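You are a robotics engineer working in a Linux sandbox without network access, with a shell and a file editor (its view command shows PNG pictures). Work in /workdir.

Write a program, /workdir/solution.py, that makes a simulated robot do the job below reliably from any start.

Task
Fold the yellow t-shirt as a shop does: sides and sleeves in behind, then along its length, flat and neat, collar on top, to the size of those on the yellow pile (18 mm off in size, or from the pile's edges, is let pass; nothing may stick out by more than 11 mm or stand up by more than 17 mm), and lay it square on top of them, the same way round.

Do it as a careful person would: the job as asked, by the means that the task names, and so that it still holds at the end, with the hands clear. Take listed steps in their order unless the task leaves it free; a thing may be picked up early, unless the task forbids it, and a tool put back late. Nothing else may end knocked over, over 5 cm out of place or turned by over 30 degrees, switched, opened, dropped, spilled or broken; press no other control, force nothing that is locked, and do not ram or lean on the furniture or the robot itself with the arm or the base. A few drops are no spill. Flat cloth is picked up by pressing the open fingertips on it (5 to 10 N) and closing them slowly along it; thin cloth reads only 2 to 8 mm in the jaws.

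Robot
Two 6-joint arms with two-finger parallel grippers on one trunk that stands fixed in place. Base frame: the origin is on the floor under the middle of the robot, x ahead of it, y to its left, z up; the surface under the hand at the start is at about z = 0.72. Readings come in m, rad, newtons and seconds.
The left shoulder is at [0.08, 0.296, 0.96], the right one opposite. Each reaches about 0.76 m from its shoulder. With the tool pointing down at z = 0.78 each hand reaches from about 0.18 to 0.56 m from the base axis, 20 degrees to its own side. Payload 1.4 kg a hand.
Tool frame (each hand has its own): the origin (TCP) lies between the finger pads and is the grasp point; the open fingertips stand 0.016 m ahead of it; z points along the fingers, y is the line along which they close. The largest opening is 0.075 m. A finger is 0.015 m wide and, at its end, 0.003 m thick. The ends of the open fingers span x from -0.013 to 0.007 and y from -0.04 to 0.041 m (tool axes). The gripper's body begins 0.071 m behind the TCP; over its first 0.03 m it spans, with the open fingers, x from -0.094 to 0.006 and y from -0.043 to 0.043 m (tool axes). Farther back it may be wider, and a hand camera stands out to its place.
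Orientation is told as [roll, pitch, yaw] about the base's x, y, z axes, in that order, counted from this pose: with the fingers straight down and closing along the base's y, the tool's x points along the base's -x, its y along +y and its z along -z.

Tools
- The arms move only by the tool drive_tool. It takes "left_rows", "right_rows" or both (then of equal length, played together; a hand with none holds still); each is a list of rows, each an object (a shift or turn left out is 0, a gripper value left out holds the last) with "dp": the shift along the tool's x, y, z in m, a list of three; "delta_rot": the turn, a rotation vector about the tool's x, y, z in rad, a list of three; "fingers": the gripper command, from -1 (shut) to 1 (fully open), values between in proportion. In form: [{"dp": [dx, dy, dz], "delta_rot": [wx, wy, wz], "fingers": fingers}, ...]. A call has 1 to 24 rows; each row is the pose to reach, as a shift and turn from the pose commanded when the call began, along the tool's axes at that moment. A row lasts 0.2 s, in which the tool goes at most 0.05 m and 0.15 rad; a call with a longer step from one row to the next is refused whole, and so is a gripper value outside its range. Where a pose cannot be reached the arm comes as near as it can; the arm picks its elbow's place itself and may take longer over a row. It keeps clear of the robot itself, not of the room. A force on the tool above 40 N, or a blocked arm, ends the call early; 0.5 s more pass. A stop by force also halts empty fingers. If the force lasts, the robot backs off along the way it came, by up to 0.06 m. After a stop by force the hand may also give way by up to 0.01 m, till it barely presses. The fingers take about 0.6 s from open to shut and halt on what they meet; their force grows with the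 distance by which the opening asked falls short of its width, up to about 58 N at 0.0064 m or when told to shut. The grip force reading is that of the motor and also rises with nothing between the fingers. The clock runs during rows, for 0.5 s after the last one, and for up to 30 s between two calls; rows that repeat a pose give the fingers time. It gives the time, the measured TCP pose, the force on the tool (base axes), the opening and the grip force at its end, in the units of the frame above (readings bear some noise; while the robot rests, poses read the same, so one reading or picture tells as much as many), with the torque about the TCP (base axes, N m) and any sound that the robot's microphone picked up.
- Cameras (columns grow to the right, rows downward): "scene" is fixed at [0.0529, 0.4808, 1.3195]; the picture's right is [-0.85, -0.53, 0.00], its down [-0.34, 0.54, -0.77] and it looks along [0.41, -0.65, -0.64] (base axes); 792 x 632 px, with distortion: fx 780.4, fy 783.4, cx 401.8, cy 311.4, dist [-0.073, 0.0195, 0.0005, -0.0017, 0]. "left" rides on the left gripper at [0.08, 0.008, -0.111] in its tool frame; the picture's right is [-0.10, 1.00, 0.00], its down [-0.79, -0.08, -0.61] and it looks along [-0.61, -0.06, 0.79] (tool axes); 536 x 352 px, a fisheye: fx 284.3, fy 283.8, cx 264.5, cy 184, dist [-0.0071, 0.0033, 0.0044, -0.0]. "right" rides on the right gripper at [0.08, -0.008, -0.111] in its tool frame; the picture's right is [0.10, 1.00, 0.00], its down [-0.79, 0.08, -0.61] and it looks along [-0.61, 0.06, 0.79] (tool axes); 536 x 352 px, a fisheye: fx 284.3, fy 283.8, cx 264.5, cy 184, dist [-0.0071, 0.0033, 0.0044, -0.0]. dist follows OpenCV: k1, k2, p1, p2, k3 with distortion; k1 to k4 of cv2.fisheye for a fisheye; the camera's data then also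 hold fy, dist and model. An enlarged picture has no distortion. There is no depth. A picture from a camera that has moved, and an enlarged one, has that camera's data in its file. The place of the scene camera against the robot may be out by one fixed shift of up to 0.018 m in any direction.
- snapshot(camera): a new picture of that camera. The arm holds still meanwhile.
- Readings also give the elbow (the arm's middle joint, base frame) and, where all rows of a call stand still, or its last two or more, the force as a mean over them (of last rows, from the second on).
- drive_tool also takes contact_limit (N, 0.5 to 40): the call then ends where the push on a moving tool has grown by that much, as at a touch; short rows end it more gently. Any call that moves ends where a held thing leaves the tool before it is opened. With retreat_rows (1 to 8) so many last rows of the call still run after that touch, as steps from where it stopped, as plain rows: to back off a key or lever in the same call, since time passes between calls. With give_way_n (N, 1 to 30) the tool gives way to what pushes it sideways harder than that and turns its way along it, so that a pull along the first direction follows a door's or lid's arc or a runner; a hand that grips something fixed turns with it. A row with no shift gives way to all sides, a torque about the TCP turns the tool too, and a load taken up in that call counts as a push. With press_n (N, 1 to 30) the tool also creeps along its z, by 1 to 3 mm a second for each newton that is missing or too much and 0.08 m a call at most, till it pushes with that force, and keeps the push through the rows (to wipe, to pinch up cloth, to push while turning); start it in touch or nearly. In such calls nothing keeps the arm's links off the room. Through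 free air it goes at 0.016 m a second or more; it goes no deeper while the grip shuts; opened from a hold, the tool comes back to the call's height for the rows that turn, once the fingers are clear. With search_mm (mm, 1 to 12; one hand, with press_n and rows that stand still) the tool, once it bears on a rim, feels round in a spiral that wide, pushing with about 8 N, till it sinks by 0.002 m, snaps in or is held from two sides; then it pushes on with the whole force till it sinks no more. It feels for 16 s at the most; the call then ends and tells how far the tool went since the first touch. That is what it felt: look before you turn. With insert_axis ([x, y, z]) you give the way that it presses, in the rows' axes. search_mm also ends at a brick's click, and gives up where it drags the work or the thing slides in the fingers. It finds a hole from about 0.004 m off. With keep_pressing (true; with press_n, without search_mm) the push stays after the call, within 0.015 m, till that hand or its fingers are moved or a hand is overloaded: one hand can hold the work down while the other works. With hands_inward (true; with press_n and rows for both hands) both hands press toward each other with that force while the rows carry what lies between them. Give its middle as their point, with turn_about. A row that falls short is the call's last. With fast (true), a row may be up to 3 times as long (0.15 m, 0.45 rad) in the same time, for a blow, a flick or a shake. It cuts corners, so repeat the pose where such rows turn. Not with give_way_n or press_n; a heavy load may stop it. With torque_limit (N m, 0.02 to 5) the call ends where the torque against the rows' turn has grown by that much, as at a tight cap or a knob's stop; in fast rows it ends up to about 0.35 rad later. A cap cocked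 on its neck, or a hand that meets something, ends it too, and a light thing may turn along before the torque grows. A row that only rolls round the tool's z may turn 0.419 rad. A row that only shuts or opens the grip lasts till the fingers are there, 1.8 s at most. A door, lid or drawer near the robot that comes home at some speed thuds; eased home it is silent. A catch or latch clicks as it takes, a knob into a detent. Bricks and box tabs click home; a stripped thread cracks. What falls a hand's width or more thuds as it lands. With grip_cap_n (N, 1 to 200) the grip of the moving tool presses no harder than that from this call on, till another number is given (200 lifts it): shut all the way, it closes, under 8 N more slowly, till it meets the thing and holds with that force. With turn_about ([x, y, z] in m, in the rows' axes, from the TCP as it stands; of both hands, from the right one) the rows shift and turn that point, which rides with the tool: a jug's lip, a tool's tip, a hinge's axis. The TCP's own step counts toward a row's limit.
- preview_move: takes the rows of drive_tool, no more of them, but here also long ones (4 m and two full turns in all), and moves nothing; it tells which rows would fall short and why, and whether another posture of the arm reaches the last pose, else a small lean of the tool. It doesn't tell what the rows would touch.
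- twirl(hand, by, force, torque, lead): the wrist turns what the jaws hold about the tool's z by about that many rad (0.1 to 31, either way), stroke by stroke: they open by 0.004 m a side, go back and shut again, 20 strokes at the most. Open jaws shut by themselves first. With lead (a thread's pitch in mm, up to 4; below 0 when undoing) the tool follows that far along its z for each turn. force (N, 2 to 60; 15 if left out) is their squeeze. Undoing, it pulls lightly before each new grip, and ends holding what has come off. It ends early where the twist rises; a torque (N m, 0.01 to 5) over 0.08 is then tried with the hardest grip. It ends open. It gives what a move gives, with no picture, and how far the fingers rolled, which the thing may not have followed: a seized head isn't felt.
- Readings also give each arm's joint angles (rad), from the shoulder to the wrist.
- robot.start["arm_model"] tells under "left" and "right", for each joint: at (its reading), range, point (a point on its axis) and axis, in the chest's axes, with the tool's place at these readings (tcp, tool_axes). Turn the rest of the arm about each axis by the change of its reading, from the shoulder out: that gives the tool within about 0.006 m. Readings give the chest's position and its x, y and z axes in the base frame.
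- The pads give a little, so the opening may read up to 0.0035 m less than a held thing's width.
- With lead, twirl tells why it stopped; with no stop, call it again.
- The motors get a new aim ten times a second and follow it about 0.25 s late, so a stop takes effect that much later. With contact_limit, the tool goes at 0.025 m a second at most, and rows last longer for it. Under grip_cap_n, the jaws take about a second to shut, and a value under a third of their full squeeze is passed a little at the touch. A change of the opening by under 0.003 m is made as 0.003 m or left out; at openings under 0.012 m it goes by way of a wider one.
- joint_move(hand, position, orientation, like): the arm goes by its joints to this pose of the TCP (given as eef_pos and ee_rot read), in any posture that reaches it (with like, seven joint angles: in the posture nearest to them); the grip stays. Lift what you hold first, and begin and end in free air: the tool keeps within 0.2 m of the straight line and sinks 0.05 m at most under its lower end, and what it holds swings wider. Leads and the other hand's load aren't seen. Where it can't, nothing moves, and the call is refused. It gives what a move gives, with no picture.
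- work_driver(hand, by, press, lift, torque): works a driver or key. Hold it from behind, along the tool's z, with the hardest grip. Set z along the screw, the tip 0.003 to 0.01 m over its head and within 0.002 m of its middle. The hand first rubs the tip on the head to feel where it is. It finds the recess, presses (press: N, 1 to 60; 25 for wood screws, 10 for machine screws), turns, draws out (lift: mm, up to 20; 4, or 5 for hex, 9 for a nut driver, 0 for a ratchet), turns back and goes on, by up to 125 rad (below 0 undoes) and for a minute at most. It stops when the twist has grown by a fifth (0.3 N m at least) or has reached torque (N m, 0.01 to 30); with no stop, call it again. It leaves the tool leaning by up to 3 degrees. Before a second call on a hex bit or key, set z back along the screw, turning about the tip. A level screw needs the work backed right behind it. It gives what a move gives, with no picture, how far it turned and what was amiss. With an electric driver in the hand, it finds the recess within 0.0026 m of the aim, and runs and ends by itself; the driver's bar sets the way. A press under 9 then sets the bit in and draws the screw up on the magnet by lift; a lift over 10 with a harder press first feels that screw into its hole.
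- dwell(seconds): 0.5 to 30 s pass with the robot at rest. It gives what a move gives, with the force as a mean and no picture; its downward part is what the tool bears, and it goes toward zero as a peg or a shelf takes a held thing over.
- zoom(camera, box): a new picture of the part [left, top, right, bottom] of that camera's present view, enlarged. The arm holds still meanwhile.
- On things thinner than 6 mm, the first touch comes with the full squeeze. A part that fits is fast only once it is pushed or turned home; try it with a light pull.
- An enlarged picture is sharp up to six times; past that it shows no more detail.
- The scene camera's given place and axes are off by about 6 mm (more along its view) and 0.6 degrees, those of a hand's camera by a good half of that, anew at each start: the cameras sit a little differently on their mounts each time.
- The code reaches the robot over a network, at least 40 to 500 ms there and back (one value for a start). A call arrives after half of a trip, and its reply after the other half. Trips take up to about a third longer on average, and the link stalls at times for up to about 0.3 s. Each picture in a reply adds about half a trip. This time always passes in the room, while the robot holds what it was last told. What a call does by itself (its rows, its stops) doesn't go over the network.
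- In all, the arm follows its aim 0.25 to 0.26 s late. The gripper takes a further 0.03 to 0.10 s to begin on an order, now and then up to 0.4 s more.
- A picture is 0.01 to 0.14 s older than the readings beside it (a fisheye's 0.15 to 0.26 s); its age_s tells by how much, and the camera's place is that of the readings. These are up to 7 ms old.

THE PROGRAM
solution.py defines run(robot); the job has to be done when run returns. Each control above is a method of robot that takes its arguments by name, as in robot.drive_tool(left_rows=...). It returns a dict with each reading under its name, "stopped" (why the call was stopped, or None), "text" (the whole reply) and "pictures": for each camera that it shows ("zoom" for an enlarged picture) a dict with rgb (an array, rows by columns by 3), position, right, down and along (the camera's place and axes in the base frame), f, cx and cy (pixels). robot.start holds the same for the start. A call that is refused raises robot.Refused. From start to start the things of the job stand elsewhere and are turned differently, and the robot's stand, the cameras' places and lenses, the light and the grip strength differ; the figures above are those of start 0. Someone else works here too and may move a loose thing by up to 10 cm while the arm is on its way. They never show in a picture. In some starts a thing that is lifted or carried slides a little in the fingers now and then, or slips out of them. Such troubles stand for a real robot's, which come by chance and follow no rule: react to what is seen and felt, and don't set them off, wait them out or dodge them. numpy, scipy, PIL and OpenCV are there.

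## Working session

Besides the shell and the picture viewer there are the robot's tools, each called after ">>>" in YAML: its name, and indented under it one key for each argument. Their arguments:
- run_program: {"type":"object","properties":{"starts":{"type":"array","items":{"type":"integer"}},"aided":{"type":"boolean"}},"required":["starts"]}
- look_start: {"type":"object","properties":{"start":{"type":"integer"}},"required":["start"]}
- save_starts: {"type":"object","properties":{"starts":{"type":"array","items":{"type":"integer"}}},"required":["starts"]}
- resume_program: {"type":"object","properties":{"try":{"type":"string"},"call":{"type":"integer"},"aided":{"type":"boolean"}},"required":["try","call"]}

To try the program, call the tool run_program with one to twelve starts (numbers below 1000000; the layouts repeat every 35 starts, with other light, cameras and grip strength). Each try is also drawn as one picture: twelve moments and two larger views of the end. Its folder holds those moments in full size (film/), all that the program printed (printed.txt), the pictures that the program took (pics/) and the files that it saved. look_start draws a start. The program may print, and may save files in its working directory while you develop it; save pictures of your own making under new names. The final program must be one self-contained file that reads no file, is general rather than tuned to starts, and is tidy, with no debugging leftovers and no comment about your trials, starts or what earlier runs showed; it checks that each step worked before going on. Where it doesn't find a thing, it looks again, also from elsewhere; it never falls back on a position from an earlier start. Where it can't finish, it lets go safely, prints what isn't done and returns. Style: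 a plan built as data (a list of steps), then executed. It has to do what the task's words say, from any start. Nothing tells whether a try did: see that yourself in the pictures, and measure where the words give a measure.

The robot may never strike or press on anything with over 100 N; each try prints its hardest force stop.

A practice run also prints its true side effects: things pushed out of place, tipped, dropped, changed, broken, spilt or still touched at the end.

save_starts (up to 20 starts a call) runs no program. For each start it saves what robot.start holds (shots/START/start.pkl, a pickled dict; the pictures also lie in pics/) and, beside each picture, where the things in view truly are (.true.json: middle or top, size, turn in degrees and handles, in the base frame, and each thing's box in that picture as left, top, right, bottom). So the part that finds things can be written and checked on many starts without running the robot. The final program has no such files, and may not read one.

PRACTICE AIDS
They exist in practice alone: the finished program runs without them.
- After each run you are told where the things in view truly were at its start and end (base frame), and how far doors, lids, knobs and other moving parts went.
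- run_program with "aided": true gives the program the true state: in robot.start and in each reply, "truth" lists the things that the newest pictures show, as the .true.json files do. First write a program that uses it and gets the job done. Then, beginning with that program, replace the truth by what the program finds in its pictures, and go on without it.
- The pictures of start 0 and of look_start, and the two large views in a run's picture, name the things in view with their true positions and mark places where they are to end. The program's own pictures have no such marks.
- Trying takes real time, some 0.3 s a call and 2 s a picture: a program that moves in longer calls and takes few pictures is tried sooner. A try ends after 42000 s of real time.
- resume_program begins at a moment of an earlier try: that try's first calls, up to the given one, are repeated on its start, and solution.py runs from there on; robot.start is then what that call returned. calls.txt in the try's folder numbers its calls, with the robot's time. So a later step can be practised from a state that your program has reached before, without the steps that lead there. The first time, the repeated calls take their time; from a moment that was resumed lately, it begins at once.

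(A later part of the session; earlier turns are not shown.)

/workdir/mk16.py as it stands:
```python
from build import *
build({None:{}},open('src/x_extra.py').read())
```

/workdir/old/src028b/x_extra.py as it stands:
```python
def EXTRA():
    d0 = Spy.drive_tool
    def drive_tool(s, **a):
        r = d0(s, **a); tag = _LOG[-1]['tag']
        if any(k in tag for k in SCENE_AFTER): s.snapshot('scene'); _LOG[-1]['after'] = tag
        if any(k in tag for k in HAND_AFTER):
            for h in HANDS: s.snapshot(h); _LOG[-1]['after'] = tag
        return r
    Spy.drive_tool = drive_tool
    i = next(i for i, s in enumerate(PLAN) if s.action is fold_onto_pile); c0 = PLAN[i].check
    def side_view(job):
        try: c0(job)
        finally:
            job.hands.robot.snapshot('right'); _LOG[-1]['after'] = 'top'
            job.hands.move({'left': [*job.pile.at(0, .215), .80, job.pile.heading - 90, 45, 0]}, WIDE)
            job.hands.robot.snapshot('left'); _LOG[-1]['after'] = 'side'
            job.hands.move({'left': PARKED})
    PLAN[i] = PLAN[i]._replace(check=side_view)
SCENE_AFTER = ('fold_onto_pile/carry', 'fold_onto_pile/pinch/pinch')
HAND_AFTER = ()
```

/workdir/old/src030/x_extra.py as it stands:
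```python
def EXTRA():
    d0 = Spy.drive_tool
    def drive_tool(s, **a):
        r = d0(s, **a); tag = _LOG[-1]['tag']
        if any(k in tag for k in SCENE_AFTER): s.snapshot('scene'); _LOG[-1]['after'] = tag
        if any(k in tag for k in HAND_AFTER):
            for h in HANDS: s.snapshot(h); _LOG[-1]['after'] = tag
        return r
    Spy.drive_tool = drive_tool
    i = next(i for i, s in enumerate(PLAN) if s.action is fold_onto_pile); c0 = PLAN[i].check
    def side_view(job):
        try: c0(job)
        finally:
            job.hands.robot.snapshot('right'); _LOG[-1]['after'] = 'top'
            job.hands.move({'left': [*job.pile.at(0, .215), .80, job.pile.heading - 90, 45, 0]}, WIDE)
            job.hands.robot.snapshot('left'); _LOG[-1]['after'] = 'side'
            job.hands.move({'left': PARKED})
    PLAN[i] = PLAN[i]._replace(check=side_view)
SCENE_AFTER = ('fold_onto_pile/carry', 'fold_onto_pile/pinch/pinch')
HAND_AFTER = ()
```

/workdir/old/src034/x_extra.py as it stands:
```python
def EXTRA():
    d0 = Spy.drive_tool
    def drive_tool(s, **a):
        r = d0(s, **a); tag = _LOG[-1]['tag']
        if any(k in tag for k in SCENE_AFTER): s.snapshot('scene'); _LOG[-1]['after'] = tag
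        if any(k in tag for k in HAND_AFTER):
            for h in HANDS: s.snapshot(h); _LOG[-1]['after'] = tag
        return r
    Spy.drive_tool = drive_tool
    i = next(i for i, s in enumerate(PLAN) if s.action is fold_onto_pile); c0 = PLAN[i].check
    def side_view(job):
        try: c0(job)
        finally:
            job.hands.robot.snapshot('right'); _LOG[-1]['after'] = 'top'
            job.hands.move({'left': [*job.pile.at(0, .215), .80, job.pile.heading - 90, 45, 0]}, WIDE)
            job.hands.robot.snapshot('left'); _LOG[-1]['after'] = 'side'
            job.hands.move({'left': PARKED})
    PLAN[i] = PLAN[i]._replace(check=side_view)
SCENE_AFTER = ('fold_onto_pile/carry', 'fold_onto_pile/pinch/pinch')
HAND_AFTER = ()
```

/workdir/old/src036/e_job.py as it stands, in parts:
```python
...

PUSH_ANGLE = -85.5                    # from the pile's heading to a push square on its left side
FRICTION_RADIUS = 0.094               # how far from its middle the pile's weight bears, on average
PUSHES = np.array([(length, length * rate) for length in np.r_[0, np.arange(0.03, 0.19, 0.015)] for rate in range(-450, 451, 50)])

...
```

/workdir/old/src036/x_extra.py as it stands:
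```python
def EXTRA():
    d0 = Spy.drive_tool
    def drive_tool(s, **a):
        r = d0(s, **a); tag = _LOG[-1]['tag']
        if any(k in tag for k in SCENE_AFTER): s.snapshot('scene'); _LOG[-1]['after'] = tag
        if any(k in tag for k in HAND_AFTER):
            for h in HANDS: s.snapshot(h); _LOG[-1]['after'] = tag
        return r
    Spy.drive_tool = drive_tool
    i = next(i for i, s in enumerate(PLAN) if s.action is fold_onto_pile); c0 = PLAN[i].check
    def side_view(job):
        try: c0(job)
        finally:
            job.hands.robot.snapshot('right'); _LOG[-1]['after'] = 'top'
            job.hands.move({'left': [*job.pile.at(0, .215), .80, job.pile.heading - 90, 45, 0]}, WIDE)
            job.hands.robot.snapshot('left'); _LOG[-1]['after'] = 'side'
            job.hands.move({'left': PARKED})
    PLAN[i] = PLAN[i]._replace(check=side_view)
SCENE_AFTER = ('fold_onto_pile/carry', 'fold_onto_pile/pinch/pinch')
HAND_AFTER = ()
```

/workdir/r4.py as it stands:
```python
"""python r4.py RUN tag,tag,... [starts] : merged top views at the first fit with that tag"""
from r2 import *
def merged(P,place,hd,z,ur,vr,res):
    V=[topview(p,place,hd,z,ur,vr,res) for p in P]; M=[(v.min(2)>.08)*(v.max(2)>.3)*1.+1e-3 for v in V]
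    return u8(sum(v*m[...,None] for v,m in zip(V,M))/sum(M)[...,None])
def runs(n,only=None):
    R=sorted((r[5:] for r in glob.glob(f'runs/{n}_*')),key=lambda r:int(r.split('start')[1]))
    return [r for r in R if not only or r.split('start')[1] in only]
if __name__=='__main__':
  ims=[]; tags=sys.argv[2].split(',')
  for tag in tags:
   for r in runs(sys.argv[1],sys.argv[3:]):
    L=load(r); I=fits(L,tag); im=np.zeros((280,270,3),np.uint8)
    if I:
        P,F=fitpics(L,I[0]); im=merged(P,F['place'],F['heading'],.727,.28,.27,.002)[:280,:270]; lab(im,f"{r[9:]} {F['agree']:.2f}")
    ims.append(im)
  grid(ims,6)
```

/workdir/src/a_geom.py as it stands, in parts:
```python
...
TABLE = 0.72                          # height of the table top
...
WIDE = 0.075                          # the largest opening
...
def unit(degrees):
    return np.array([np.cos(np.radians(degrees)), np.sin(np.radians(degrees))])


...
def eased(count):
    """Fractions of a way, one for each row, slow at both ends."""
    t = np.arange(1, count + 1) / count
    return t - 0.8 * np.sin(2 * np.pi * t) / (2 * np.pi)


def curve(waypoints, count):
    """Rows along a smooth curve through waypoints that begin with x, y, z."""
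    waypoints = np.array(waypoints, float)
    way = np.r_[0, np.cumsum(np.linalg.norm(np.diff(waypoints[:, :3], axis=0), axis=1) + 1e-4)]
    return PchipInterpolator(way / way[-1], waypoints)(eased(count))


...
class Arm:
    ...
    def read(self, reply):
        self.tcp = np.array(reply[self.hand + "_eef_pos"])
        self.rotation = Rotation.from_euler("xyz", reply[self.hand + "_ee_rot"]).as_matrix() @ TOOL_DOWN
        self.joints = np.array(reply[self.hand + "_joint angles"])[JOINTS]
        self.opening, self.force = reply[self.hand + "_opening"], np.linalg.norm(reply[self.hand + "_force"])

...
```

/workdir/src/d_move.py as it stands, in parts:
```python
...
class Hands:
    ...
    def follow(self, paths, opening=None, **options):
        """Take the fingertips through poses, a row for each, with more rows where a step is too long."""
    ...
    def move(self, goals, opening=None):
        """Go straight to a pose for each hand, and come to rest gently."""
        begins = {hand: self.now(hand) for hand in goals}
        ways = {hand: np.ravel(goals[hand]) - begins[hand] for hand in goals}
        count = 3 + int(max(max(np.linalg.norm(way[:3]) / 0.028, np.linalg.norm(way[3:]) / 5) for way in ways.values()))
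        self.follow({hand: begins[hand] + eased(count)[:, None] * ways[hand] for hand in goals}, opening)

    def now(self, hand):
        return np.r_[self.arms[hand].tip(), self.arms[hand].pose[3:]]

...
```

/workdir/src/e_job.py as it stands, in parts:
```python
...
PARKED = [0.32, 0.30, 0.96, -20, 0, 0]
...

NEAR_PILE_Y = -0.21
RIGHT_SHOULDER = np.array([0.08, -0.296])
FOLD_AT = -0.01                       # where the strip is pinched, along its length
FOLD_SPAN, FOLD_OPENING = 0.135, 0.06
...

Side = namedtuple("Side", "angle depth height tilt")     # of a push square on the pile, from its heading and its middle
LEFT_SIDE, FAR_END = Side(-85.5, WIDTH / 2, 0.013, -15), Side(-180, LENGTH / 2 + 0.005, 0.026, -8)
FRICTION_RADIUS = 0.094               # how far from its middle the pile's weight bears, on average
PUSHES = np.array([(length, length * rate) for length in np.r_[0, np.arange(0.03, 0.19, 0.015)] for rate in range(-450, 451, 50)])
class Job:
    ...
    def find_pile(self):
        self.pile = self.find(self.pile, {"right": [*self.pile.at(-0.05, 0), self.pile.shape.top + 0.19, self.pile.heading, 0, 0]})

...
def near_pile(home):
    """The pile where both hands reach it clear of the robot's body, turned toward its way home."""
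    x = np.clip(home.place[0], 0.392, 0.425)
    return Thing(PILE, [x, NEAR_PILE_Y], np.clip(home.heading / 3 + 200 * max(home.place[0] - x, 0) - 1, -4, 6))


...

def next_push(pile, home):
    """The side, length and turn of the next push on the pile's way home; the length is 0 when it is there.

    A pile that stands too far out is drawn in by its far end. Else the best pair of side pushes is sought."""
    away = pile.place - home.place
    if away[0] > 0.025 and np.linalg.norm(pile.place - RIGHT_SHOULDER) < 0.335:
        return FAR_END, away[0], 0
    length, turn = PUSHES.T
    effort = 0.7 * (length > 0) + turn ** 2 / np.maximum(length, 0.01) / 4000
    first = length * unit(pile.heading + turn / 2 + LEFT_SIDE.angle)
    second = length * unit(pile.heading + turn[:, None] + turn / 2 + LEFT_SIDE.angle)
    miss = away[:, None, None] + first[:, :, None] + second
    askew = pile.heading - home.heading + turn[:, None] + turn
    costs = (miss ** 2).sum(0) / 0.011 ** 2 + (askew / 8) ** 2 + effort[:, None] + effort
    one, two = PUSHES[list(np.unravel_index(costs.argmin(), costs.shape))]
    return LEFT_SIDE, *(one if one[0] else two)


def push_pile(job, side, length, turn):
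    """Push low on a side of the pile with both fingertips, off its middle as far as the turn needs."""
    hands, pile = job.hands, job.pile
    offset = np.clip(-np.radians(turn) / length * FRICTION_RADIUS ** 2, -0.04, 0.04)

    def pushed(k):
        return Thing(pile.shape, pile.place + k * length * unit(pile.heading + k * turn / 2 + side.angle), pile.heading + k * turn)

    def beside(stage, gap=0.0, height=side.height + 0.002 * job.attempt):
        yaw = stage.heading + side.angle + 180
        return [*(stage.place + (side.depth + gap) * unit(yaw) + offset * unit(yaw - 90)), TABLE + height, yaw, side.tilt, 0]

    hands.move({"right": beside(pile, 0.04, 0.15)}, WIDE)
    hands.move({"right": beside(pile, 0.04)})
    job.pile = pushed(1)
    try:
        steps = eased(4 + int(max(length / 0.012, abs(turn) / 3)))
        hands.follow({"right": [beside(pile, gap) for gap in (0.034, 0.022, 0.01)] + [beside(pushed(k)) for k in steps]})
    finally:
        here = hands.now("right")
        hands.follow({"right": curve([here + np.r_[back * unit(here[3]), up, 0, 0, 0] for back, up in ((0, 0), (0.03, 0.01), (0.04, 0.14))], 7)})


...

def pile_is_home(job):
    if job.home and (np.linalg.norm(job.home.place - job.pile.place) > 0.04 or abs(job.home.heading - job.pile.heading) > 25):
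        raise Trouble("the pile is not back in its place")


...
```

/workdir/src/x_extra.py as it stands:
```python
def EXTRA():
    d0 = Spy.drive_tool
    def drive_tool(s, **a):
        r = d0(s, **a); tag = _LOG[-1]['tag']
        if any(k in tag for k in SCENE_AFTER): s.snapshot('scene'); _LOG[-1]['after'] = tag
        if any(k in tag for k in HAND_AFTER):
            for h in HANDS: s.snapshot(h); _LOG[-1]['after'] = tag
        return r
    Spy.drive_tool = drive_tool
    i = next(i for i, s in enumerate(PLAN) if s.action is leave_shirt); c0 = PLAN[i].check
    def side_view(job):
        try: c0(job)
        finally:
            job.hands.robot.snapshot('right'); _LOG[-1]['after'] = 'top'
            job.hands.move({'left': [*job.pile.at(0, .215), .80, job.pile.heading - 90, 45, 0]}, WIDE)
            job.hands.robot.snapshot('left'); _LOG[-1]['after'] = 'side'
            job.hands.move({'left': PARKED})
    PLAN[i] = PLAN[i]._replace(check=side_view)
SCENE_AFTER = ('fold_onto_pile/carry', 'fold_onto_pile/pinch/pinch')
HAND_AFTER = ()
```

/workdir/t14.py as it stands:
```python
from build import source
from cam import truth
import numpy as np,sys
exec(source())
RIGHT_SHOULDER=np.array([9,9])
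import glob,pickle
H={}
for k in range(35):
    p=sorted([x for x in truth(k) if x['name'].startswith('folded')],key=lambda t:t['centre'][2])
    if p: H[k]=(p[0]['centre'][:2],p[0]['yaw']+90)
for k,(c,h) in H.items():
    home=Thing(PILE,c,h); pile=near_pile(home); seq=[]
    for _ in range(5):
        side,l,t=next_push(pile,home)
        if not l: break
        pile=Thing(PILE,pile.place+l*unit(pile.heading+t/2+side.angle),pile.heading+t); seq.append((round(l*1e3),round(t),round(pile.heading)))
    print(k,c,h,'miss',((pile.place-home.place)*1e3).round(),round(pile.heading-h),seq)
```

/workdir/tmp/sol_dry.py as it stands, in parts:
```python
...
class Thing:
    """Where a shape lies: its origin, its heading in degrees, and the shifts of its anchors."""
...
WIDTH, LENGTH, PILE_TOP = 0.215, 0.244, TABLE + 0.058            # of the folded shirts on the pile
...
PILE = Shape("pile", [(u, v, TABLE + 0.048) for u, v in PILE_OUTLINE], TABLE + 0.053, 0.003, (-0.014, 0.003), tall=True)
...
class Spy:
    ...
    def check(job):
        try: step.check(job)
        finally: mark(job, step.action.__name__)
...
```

```bash
cd /workdir; python r13.py 036 1228 1391 1066| cut -c1-170; grep -h -A1 "push_pile" runs/036_start1228/log.txt | cut -c1-150 | head -60
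```

```text
1066 home [0.36, -0.303] 15.0
    fit ON_PILE [10.  4.] 3.9 true [ 347. -226.] -8.0 stack [[6.0, -3.0], [-4.0, 5.0]]
     93 /move/follow tip in pile [-41. 157.  13.] aim yaw 10 F [1.4, 1.3, -0.8] h -8.0
     94 _pile/follow tip in pile [-32.  19.  11.] aim yaw 23 F [1.4, 2.8, -2.0] h -8.0
    fit ON_PILE [-12.  16.] 4.2 true [ 358. -295.] 7.0 stack [[6.0, -5.0], [-7.0, -6.0]]
     99 /move/follow tip in pile [-66. 158.  15.] aim yaw 9 F [-0.8, 0.5, 0.7] h 7.0
     100 _pile/follow tip in pile [-61.  84.  10.] aim yaw 15 F [2.0, 2.4, -2.9] h 7.0
    fit ON_PILE [-13.  17.] 4.5 true [ 359. -302.] 13.0 stack [[6.0, -4.0], [-7.0, -5.0]]
     105 /move/follow tip in pile [-49. 163.  13.] aim yaw 9 F [0.9, -0.4, 2.2] h 13.0
     106 _pile/follow tip in pile [-47.  88.  15.] aim yaw 12 F [0.2, 3.1, -1.4] h 13.0
    fit ON_PILE [-12.  19.] 3.6 true [ 362. -307.] 16.0 stack [[5.0, -7.0], [-7.0, -5.0]]
     111 /move/follow tip in pile [-41. 165.  14.] aim yaw 8 F [-0.5, -0.6, 1.1] h 16.0
     112 _pile/follow tip in pile [-32.  94.  12.] aim yaw 10 F [0.4, 2.1, -2.4] h 16.0
    fit ON_PILE [-15.  21.] 4.3 true [ 363. -311.] 18.0 stack [[5.0, -7.0], [-7.0, -4.0]]
1228 home [0.479, -0.544] 0.0
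    fit ON_PILE [-4.  4.] 4.4 true [ 408. -209.] -1.0 stack [[9.0, -3.0], [-5.0, -2.0]]
     93 /move/follow tip in pile [-37. 144.  14.] aim yaw 6 F [-3.8, -4.4, 0.9] h -1.0
     94 _pile/follow tip in pile [-13. -77.  15.] aim yaw 15 F [1.2, 6.9, 8.3] h -1.0
    fit ON_PILE [-29. -12.] 1.2 true [ 443. -369.] 8.0 stack [[6.0, -6.0], [-9.0, -10.0]]
     99 /move/follow tip in pile [-42. 135.  14.] aim yaw 6 F [-3.1, -1.5, 1.6] h 8.0
     100 _pile/follow tip in pile [-19. -84.  18.] aim yaw 6 F [-3.5, 6.0, 11.6] h 8.0
    fit ON_PILE [-38. -18.] -1.3 true [ 490. -529.] 10.0 stack [[6.0, -13.0], [-10.0, -17.0]]
    fit ON_PILE [-40. -12.] -1.2 true [ 490. -529.] 10.0 stack [[6.0, -13.0], [-10.0, -17.0]]
1391 home [0.489, -0.338] 2.0
    fit ON_PILE [-19. -13.] 4.3 true [ 449. -186.] 5.0 stack [[6.0, -4.0], [-8.0, -7.0]]
     93 /move/follow tip in pile [-64. 133.  12.] aim yaw 5 F [-0.8, -2.1, 0.3] h 5.0
     94 _pile/follow tip in pile [-59.   2.  16.] aim yaw 14 F [0.7, 5.9, 8.0] h 5.0
    fit ON_PILE [-46.  -6.] 0.6 true [ 474. -261.] 16.0 stack [[5.0, -10.0], [-7.0, -9.0]]
     99 /move/follow tip in pile [-44. 142.  13.] aim yaw 5 F [-1.4, -1.3, 0.7] h 16.0
     100 _pile/follow tip in pile [-22.  12.  14.] aim yaw -4 F [-0.4, 3.7, 5.2] h 16.0
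    fit ON_PILE [-46.  -6.] 0.2 true [ 508. -342.] 11.0 stack [[6.0, -7.0], [-8.0, -10.0]]
92 return_pile/push_pile/move/follow 22 t=149.1 real=3497 
      r [ 0.3725 -0.0646  0.8689] off [-0.8  0.3 -1.1] F [-0.4, -1.0, 0.0] 0.0749
93 return_pile/push_pile/move/follow 7 t=151.1 real=3501 
      r [ 0.3736 -0.0649  0.7336] off [ 0.3 -0.   0.6] F [-3.8, -4.4, 0.9] 0.0749
94 return_pile/push_pile/follow 22 t=156.1 real=3743 
      r [ 0.3939 -0.2856  0.7355] off [3.7 0.6 2.5] F [1.2, 6.9, 8.3] 0.0746
95 return_pile/push_pile/follow 7 t=158.1 real=3813 
      r [ 0.3828 -0.2479  0.8722] off [-1.3 -1.1 -3.2] F [0.7, -0.6, -1.7] 0.0749
--
98 return_pile/push_pile/move/follow 22 t=168.3 real=3847 
      r [ 0.382  -0.242   0.8698] off [ 0.7 -0.1 -0.2] F [-3.1, -3.2, -0.1] 0.0749
99 return_pile/push_pile/move/follow 7 t=170.3 real=3853 
      r [ 0.3824 -0.2411  0.7338] off [1.1 0.8 0.8] F [-3.1, -1.5, 1.6] 0.0749
100 return_pile/push_pile/follow 22 t=175.3 real=4061 
      r [ 0.4361 -0.455   0.7378] off [2.8 0.7 4.8] F [-3.5, 6.0, 11.6] 0.0746
101 return_pile/push_pile/follow 7 t=177.3 real=4108 
      r [ 0.4244 -0.4191  0.873 ] off [-2.2 -3.  -4.8] F [0.2, -0.2, -1.0] 0.0749
```

```bash
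cd /workdir; cp -r src old/src037; python - <<'E'
import re
s=open('src/e_job.py').read()
s=s.replace('''NEAR_PILE_Y = -0.21
RIGHT_SHOULDER = np.array([0.08, -0.296])
''','''NEAR_PILE_Y = -0.21
''')
s=s.replace('''Side = namedtuple("Side", "angle depth height tilt")     # of a push square on the pile, from its heading and its middle
LEFT_SIDE, FAR_END = Side(-85.5, WIDTH / 2, 0.013, -15), Side(-180, LENGTH / 2 + 0.005, 0.026, -8)
''','''PUSH_ANGLE = -85.5                    # from the pile's heading to a push square on its left side
PUSH_HEIGHT, PUSH_TILT = 0.010, -18   # only the lowest shirt is touched
''')
s=s.replace("200 * max(home.place[0] - x, 0) - 1, -4, 6))","200 * (home.place[0] - x) - 1, -4, 6))")
a=s.index('def next_push'); b=s.index('def pile_is_home')
s=s[:a]+'''def next_push(pile, home):
    """The length and turn of the first of the two pushes that bring the pile nearest home; 0 when it is there."""
    length, turn = PUSHES.T
    effort = 0.7 * (length > 0) + turn ** 2 / np.maximum(length, 0.01) / 4000
    first = length * unit(pile.heading + turn / 2 + PUSH_ANGLE)
    second = length * unit(pile.heading + turn[:, None] + turn / 2 + PUSH_ANGLE)
    miss = (pile.place - home.place)[:, None, None] + first[:, :, None] + second
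    askew = pile.heading - home.heading + turn[:, None] + turn
    costs = (miss ** 2).sum(0) / 0.011 ** 2 + (askew / 8) ** 2 + effort[:, None] + effort
    one, two = PUSHES[list(np.unravel_index(costs.argmin(), costs.shape))]
    return one if one[0] else two


def push_pile(job, length, turn):
    """Push low on the pile's left side with both fingertips, off its middle as far as the turn needs."""
    hands, pile = job.hands, job.pile
    offset = np.clip(-np.radians(turn) / length * FRICTION_RADIUS ** 2, -0.04, 0.04)

    def pushed(k):
        return Thing(pile.shape, pile.place + k * length * unit(pile.heading + k * turn / 2 + PUSH_ANGLE), pile.heading + k * turn)

    def beside(stage, gap=0.0, height=PUSH_HEIGHT + 0.003 * job.attempt):
        yaw = stage.heading + PUSH_ANGLE + 180
        return [*(stage.place + (WIDTH / 2 + gap) * unit(yaw) + offset * unit(yaw - 90)), TABLE + height, yaw, PUSH_TILT, 0]

    hands.move({"right": beside(pile, 0.04, 0.15)}, WIDE)
    hands.move({"right": beside(pile, 0.04)})
    job.pile = pushed(1)
    try:
        steps = eased(4 + int(max(length / 0.012, abs(turn) / 3)))
        hands.follow({"right": [beside(pile, gap) for gap in (0.034, 0.022, 0.01)] + [beside(pushed(k)) for k in steps]})
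    finally:
        here = hands.now("right")
        hands.follow({"right": curve([here + np.r_[back * unit(here[3]), up, 0, 0, 0] for back, up in ((0, 0), (0.03, 0.01), (0.04, 0.14))], 7)})


def return_pile(job):
    """Push the pile home by stages, looking after each."""
    if not job.home:
        return
    job.hands.move({"left": PARKED})
    if job.attempt or job.pile.shape is PILE:
        job.find_pile()
    for _ in range(4):
        length, turn = next_push(job.pile, job.home)
        if not length:
            break
        push_pile(job, length, turn)
        job.find_pile()


'''+s[b:]
open('src/e_job.py','w').write(s)
t=open('t14.py').read().replace("side,l,t=next_push","l,t=next_push").replace("side.angle","PUSH_ANGLE")
open('t14.py','w').write(t)
E
python t14.py; cat r33.py | head -40; python r7.py 036 | cut -c1-250
```

```text
0 [0.348, -0.345] -5.0 miss [ 11. -11.] -6 [(75, -22, -26), (75, 15, -12)]
1 [0.442, -0.462] -6.0 miss [-0. -2.] 1 [(150, 0, 0), (105, -5, -5)]
2 [0.421, -0.411] -7.0 miss [2. 6.] 0 [(120, 0, -3), (75, -4, -7)]
3 [0.479, -0.544] 0.0 miss [-3. -7.] -2 [(180, 0, 6), (165, -8, -2)]
4 [0.313, -0.4] -2.0 miss [10. -8.] -7 [(105, -37, -41), (105, 32, -9)]
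5 [0.333, -0.389] 12.0 miss [ 11. -10.] -12 [(105, -32, -36), (90, 36, 0)]
6 [0.475, -0.371] 4.0 miss [-6.  2.] 4 [(90, 9, 15), (75, -8, 8)]
7 [0.408, -0.293] -8.0 miss [-2. -7.] 0 [(90, -4, -8)]
8 [0.358, -0.363] 2.0 miss [11.  5.] -6 [(75, -19, -23), (75, 19, -4)]
10 [0.419, -0.479] -3.0 miss [-0. -1.] 2 [(120, -6, -8), (150, 8, 0)]
11 [0.369, -0.449] 0.0 miss [-0.  0.] -4 [(120, -12, -16), (120, 12, -4)]
12 [0.447, -0.463] 8.0 miss [ 4. -1.] -3 [(90, -9, -3), (165, 8, 5)]
13 [0.348, -0.504] 13.0 miss [ 3. -3.] -5 [(120, -24, -28), (180, 36, 8)]
14 [0.339, -0.339] -3.0 miss [17. -1.] -9 [(60, -27, -31), (75, 19, -12)]
15 [0.336, -0.497] -4.0 miss [ 1. -8.] -4 [(135, -20, -24), (165, 16, -8)]
16 [0.36, -0.302] 15.0 miss [26.  2.] -13 [(45, -14, -16), (45, 18, 2)]
17 [0.329, -0.449] -5.0 miss [9. 5.] -5 [(120, -24, -28), (120, 18, -10)]
18 [0.329, -0.406] -6.0 miss [ 7. -6.] -7 [(90, -27, -31), (120, 18, -13)]
19 [0.351, -0.439] 12.0 miss [ 6. -8.] -10 [(135, -20, -24), (105, 26, 2)]
20 [0.371, -0.446] 1.0 miss [ 5. -3.] -2 [(105, -10, -14), (135, 14, -1)]
21 [0.439, -0.373] 2.0 miss [ 6. -1.] 0 [(165, 0, 2)]
22 [0.318, -0.389] -11.0 miss [ 9. -4.] -9 [(90, -32, -36), (105, 16, -20)]
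23 [0.359, -0.391] 10.0 miss [10.  3.] -10 [(90, -18, -22), (90, 22, 0)]
24 [0.361, -0.351] -15.0 miss [ 3. -6.] -4 [(75, -15, -19), (75, 0, -19)]
25 [0.371, -0.394] 6.0 miss [7. 5.] -5 [(90, -14, -17), (90, 18, 1)]
26 [0.489, -0.337] 2.0 miss [ -6. -11.] 8 [(75, 22, 28), (75, -19, 10)]
27 [0.386, -0.418] -4.0 miss [ 2. -2.] -2 [(45, -2, -6), (165, 0, -6)]
28 [0.317, -0.413] -7.0 miss [11.  3.] -8 [(105, -32, -36), (105, 21, -14)]
30 [0.4, -0.447] -17.0 miss [-2. -3.] 2 [(90, 4, 0), (150, -15, -14)]
31 [0.373, -0.312] -6.0 miss [ 9. -2.] -4 [(45, -9, -13), (60, 3, -10)]
32 [0.325, -0.371] -8.0 miss [10. -9.] -10 [(90, -32, -36), (90, 18, -18)]
33 [0.359, -0.323] 2.0 miss [14. -5.] -9 [(60, -18, -22), (60, 15, -7)]
34 [0.319, -0.336] -8.0 miss [ 14. -12.] -12 [(90, -40, -44), (60, 24, -20)]
"""reach at the near pile"""
import numpy as np,pickle
from build import source
exec(source())
st=pickle.load(open('shots/0/start.pkl','rb'))
LAY=[(0.127, 0.285, 45), (0.122, 0.23, 42), (-0.005, 0.123, 33),(-0.073, 0.055, 26), (-0.101, 0.024, 24), (-0.113, 0.016, 24)]
for y in(-.21,):
 for x in(.375,.392,.41,.425,.44):
  for h in(-8,-4,0,6,10):
    pile=Thing(PILE,[x,y],h)
    def on_pile(along, height, swing=0, span=FOLD_SPAN, tilt=FOLD_TILT): return [*pile.at(along + PILE_MIDDLE[0], PILE_MIDDLE[1]), PILE_TOP + height, h, span, swing, tilt, tilt]
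    lay=[on_pile(a,z,s,tilt=FOLD_TILT+HANG_TILT*min(z/.125,1)) for a,z,s in LAY]
    P=abreast(np.vstack([on_pile(-.03,**FOLD_VIEW)]+lay),True); o=f'{y} {x} {h:4d}'
    for hand in HANDS:
        a=Arm(hand,st); j=a.joints; e=[]
        for p in P[hand]:
            for _ in range(2): j=a.inverse(p[:3],tool_axes(*p[3:]),j)
            t,R,_=a.forward(j); e.append(np.degrees(np.linalg.norm(rotvec(R@tool_axes(*p[3:]).T))))
        o+=f'  {hand[0]} {np.round(e).astype(int)} {np.degrees(j).round().astype(int)}'
    print(o)
print(np.degrees(a.limits).round().T)
1049 [] jaws [(6.2, 6.4)] ['a move was stopped: stopped in row 4 (right hand): t', 'a move was stopped: stopped in row 4 (right hand): t', 'the left hand does not get where it should']
    strip (-233  -99) ( 233 -103) ( 238   91) (-224  118) own (-233   57) (-232  -38) ( 132   33) ( 138  -55) 0.742
1066 [] jaws [(6.3, 6.5)] []
    strip (-227 -112) ( 232 -100) ( 234  101) (-221   96) own (-228   46) (-232  -40) ( 152   61) ( 144  -43) 0.742
    laid  (-124  -87) ( 100 -131) ( 107   97) (-109   94) own (  50   57  26) (  72  -32   4) (  74    7   1) (  60   -2  16) ( 122  -13   0) 0.822 W 182 229 mid 3 -16 pile [3, 10] -7
1090 [] jaws [(6.5, 5.4)] []
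    strip (-230 -109) ( 240  -94) ( 232  102) (-228   98) own (-233   37) (-233  -32) ( 151   64) ( 142  -52) 0.737
    laid  (-104  -92) ( 112 -111) ( 109  106) (-109  101) own ( 100   35   5) ( 108  -59   5) (  63  -22  11) (  39  -46  24) ( 120    2   0) 0.817 W 194 217 mid 4 -2 pile [3, 10] -13
1107 [] jaws [(5.1, 6.8)] ['a move was stopped: stopped in row 4 (right hand): t', 'the left hand does not get where it should', 'the left hand does not get where it should']
    strip (-232 -103) ( 242  -84) ( 233  100) (-223   99) own (-231   38) (-235  -35) ( 141   49) ( 142  -57) 0.742
1153 [] jaws [(6.9, 6.9)] []
    strip (-237 -107) ( 231 -103) ( 234  100) (-226  105) own (-227   38) (-235  -49) ( 138   44) ( 142  -42) 0.74
    laid  (-111 -110) ( 107 -112) (  98  121) (-115   96) own ( 103   52   2) (  91  -50  11) (  53  -32   6) (  61   -4   5) ( 117   -2   1) 0.815 W 206 234 mid -7 4 pile [3, 9] -9
1155 [] jaws [(5.5, 6.2)] ['a move was stopped: stopped in row 1 (right hand): t']
    strip (-234  -99) ( 233 -102) ( 236   93) (-225  105) own (-232   48) (-232  -27) ( 156   52) ( 138  -58) 0.739
    laid  (-121  -96) ( 111 -110) ( 110  104) (-122   90) own (  65   45   7) (  70  -28   6) (  45    7  12) (  47  -44  26) ( 116    4   2) 0.816 W 187 215 mid -2 -3 pile [3, 10] -9
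1218 [] jaws [(6.5, 6.5)] []
    strip (-234 -105) ( 236 -103) ( 233  101) (-229  105) own (-233   44) (-231  -31) ( 147   48) ( 145  -48) 0.738
    laid  (-104 -105) ( 123 -102) ( 115  107) (-111   92) own (  88   36  15) (  81  -22   9) (  57  -20  22) (  44  -42  30) ( 122   -1  -3) 0.819 W 198 209 mid -6 2 pile [4, 10] -12
1228 [] jaws [(6.9, 5.9)] []
    strip (-227 -104) ( 240  -84) ( 229  101) (-228  102) own (-232   37) (-230  -46) ( 135   27) ( 147  -45) 0.743
    laid  (-104 -106) ( 105 -114) ( 104  125) (-121   93) own (  83   46   9) (  77  -23  18) (  66    0  10) (  51  -16  26) ( 122   17  -4) 0.817 W 200 239 mid -6 5 pile [4, 13] 0
1290 [] jaws [(6.2, 6.4)] []
    strip (-235  -91) ( 235 -105) ( 236   91) (-225  114) own (-233   53) (-231  -19) ( 155   48) ( 138  -61) 0.738
    laid  (-112 -105) ( 111  -94) ( 108   95) (-115   93) own (  56    0   6) (  47  -34  14) (  34  -34  17) (  28  -55  35) ( 109   -2   2) 0.828 W 198 190 mid -6 0 pile [3, 11] 1
1302 [] jaws [(6.2, 6.2)] []
    strip (-234  -97) ( 230 -102) ( 237   94) (-226  107) own (-233   42) (-233  -29) ( 145   53) ( 135  -62) 0.74
    laid  (-115  -98) ( 107 -117) ( 108  104) (-110   92) own (  84   34   3) (  94  -47   9) (  57   14   7) (  42  -52  14) ( 119   -9   1) 0.819 W 191 221 mid -2 -6 pile [3, 12] 0
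1338 [] jaws [(5.8, 6.7)] []
    strip (-233 -110) ( 243  -85) ( 228  100) (-231   84) own (-233   28) (-238  -45) ( 119   64) ( 153  -57) 0.745
    laid  (-111  -95) ( 112 -100) ( 104  106) (-119   83) own ( 104   62   6) ( 115  -31   6) (  34   -6  12) (  60  -37  14) ( 115  -16   6) 0.815 W 178 206 mid -6 3 pile [3, 9] -7
1391 [] jaws [(6.6, 5.9)] []
    strip (-235 -102) ( 239  -93) ( 237   94) (-224  105) own (-230   35) (-236  -36) ( 130   47) ( 146  -62) 0.739
    laid  (-112  -96) ( 117 -110) ( 114  110) (-114   93) own (  73   27   6) (  91  -26  10) (  47   11  12) (  63  -37  24) ( 123  -11  -2) 0.815 W 190 221 mid -1 0 pile [7, 13] 7
```

```bash
cd /workdir; python -c "import d3; d3.check({34:{},3:{}})" 2>&1 | tail -30; cat r35.py; python r35.py 036 1290 1338 1066
```

```text
34 34 clock 156 cpu 3.3 []
     ORI right return_pile/push_pile/move/follow/<genexpr>/_aims 20 [ 4.30e-01 -6.00e-02  8.60e-01  9.05e+01 -1.80e+01  0.00e+00]
     ORI right return_pile/push_pile/follow/<genexpr>/_aims 17 [  0.49  -0.21   0.87  50.   -18.     0.  ]
     ORI right return_pile/find_pile/find/move/follow/<genexpr>/_aims 24 [  0.47  -0.21   0.88  40.43 -16.18   0.  ]
3 3 clock 164 cpu 3.3 []
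     ORI left turn_shirt/turn/slide/move/follow/<genexpr>/_aims 26 [  0.61   0.08   0.8  -48.14   0.     0.  ]
     ORI left turn_shirt/turn/slide/press/move/follow/<genexpr>/_aims 25 [  0.61   0.08   0.79 -48.14   0.     0.  ]
     ORI left turn_shirt/turn/slide/follow/<genexpr>/_aims 23 [  0.61   0.09   0.73 -47.05   0.     0.  ]
     ORI right return_pile/find_pile/find/move/follow/<genexpr>/_aims 13 [ 0.43 -0.55  0.99 -2.25  0.    0.  ]
"""scene pictures during the last fold"""
from r4 import *
ims=[]
for r in runs(sys.argv[1],sys.argv[2:]):
    L=load(r); n=0
    for d in L:
        if d.get('after','').startswith('fold_onto_pile') and 'scene' in d['pictures'] and 'press' not in d['after']:
            im=np.ascontiguousarray(d['pictures']['scene']['rgb']); 
            if 1<=n<=4: ims.append(lab(cv2.resize(im[120:632,0:620],(434,358),interpolation=cv2.INTER_AREA),f"{r[9:]} {n}"))
            n+=1
grid(ims,4)
```

View /workdir/v/m.jpg

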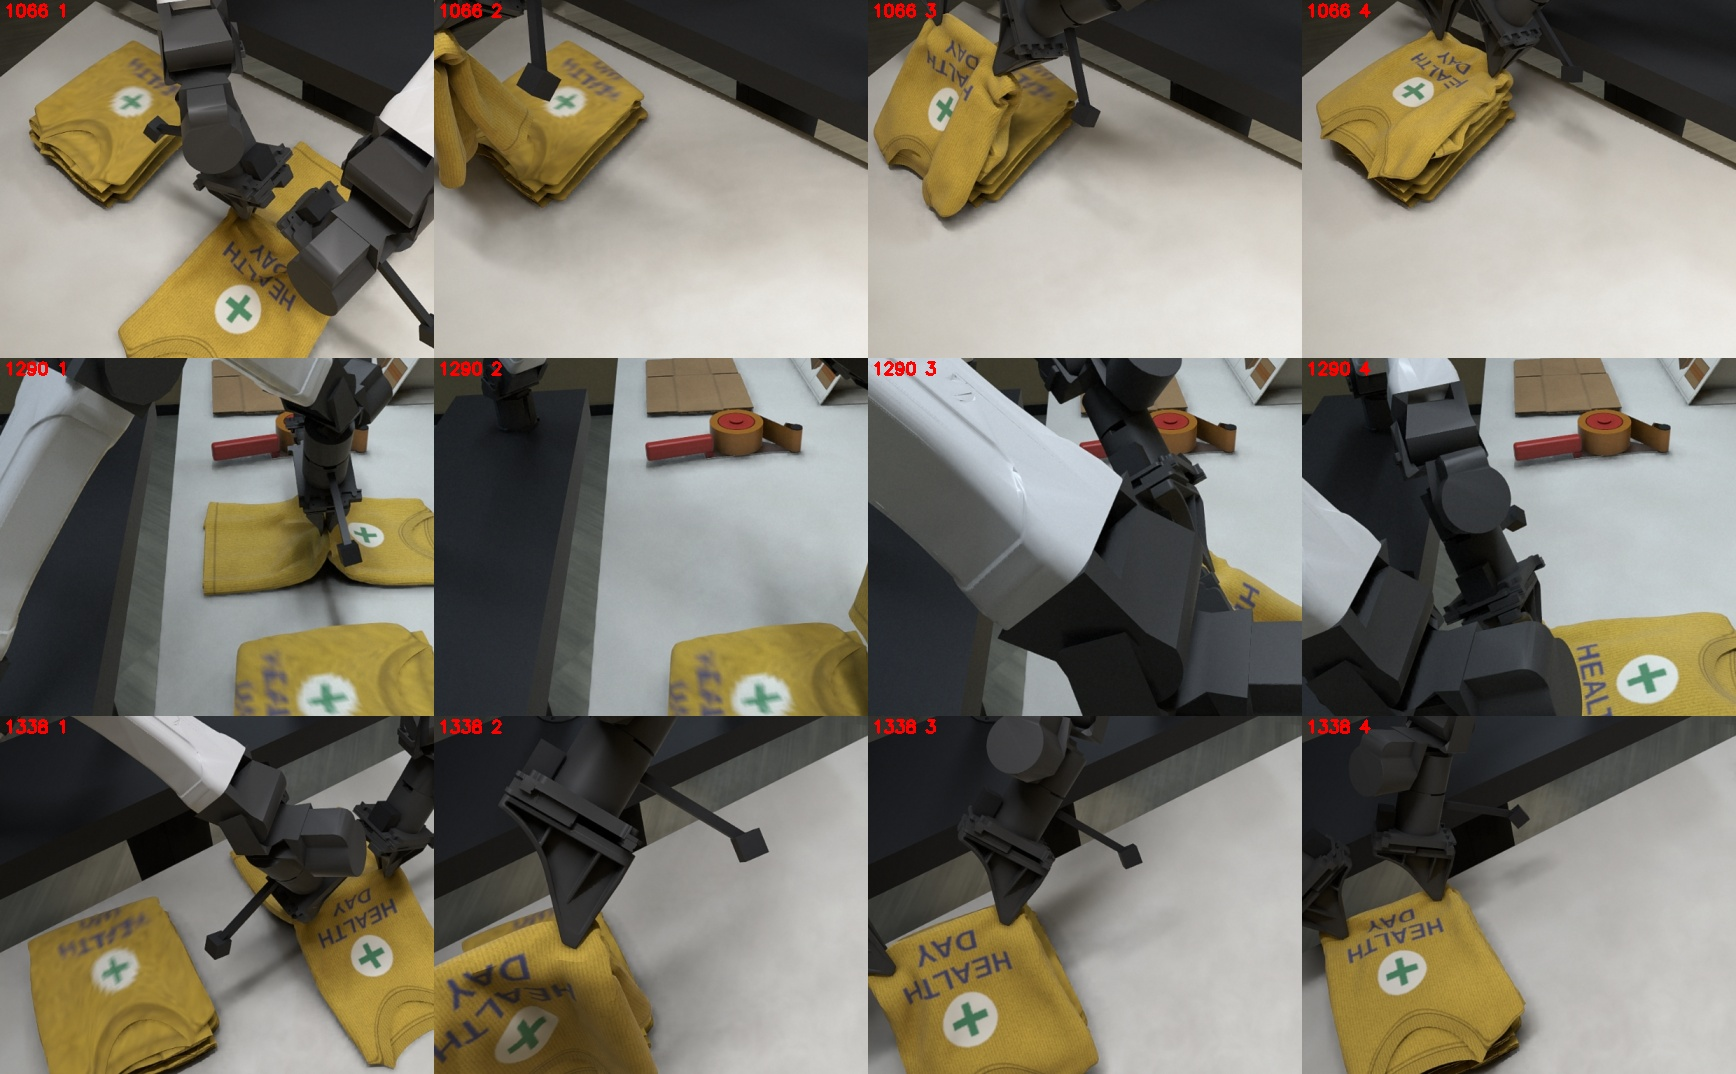

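```bash
cd /workdir; python mk16.py
```

```text
(no output)
```

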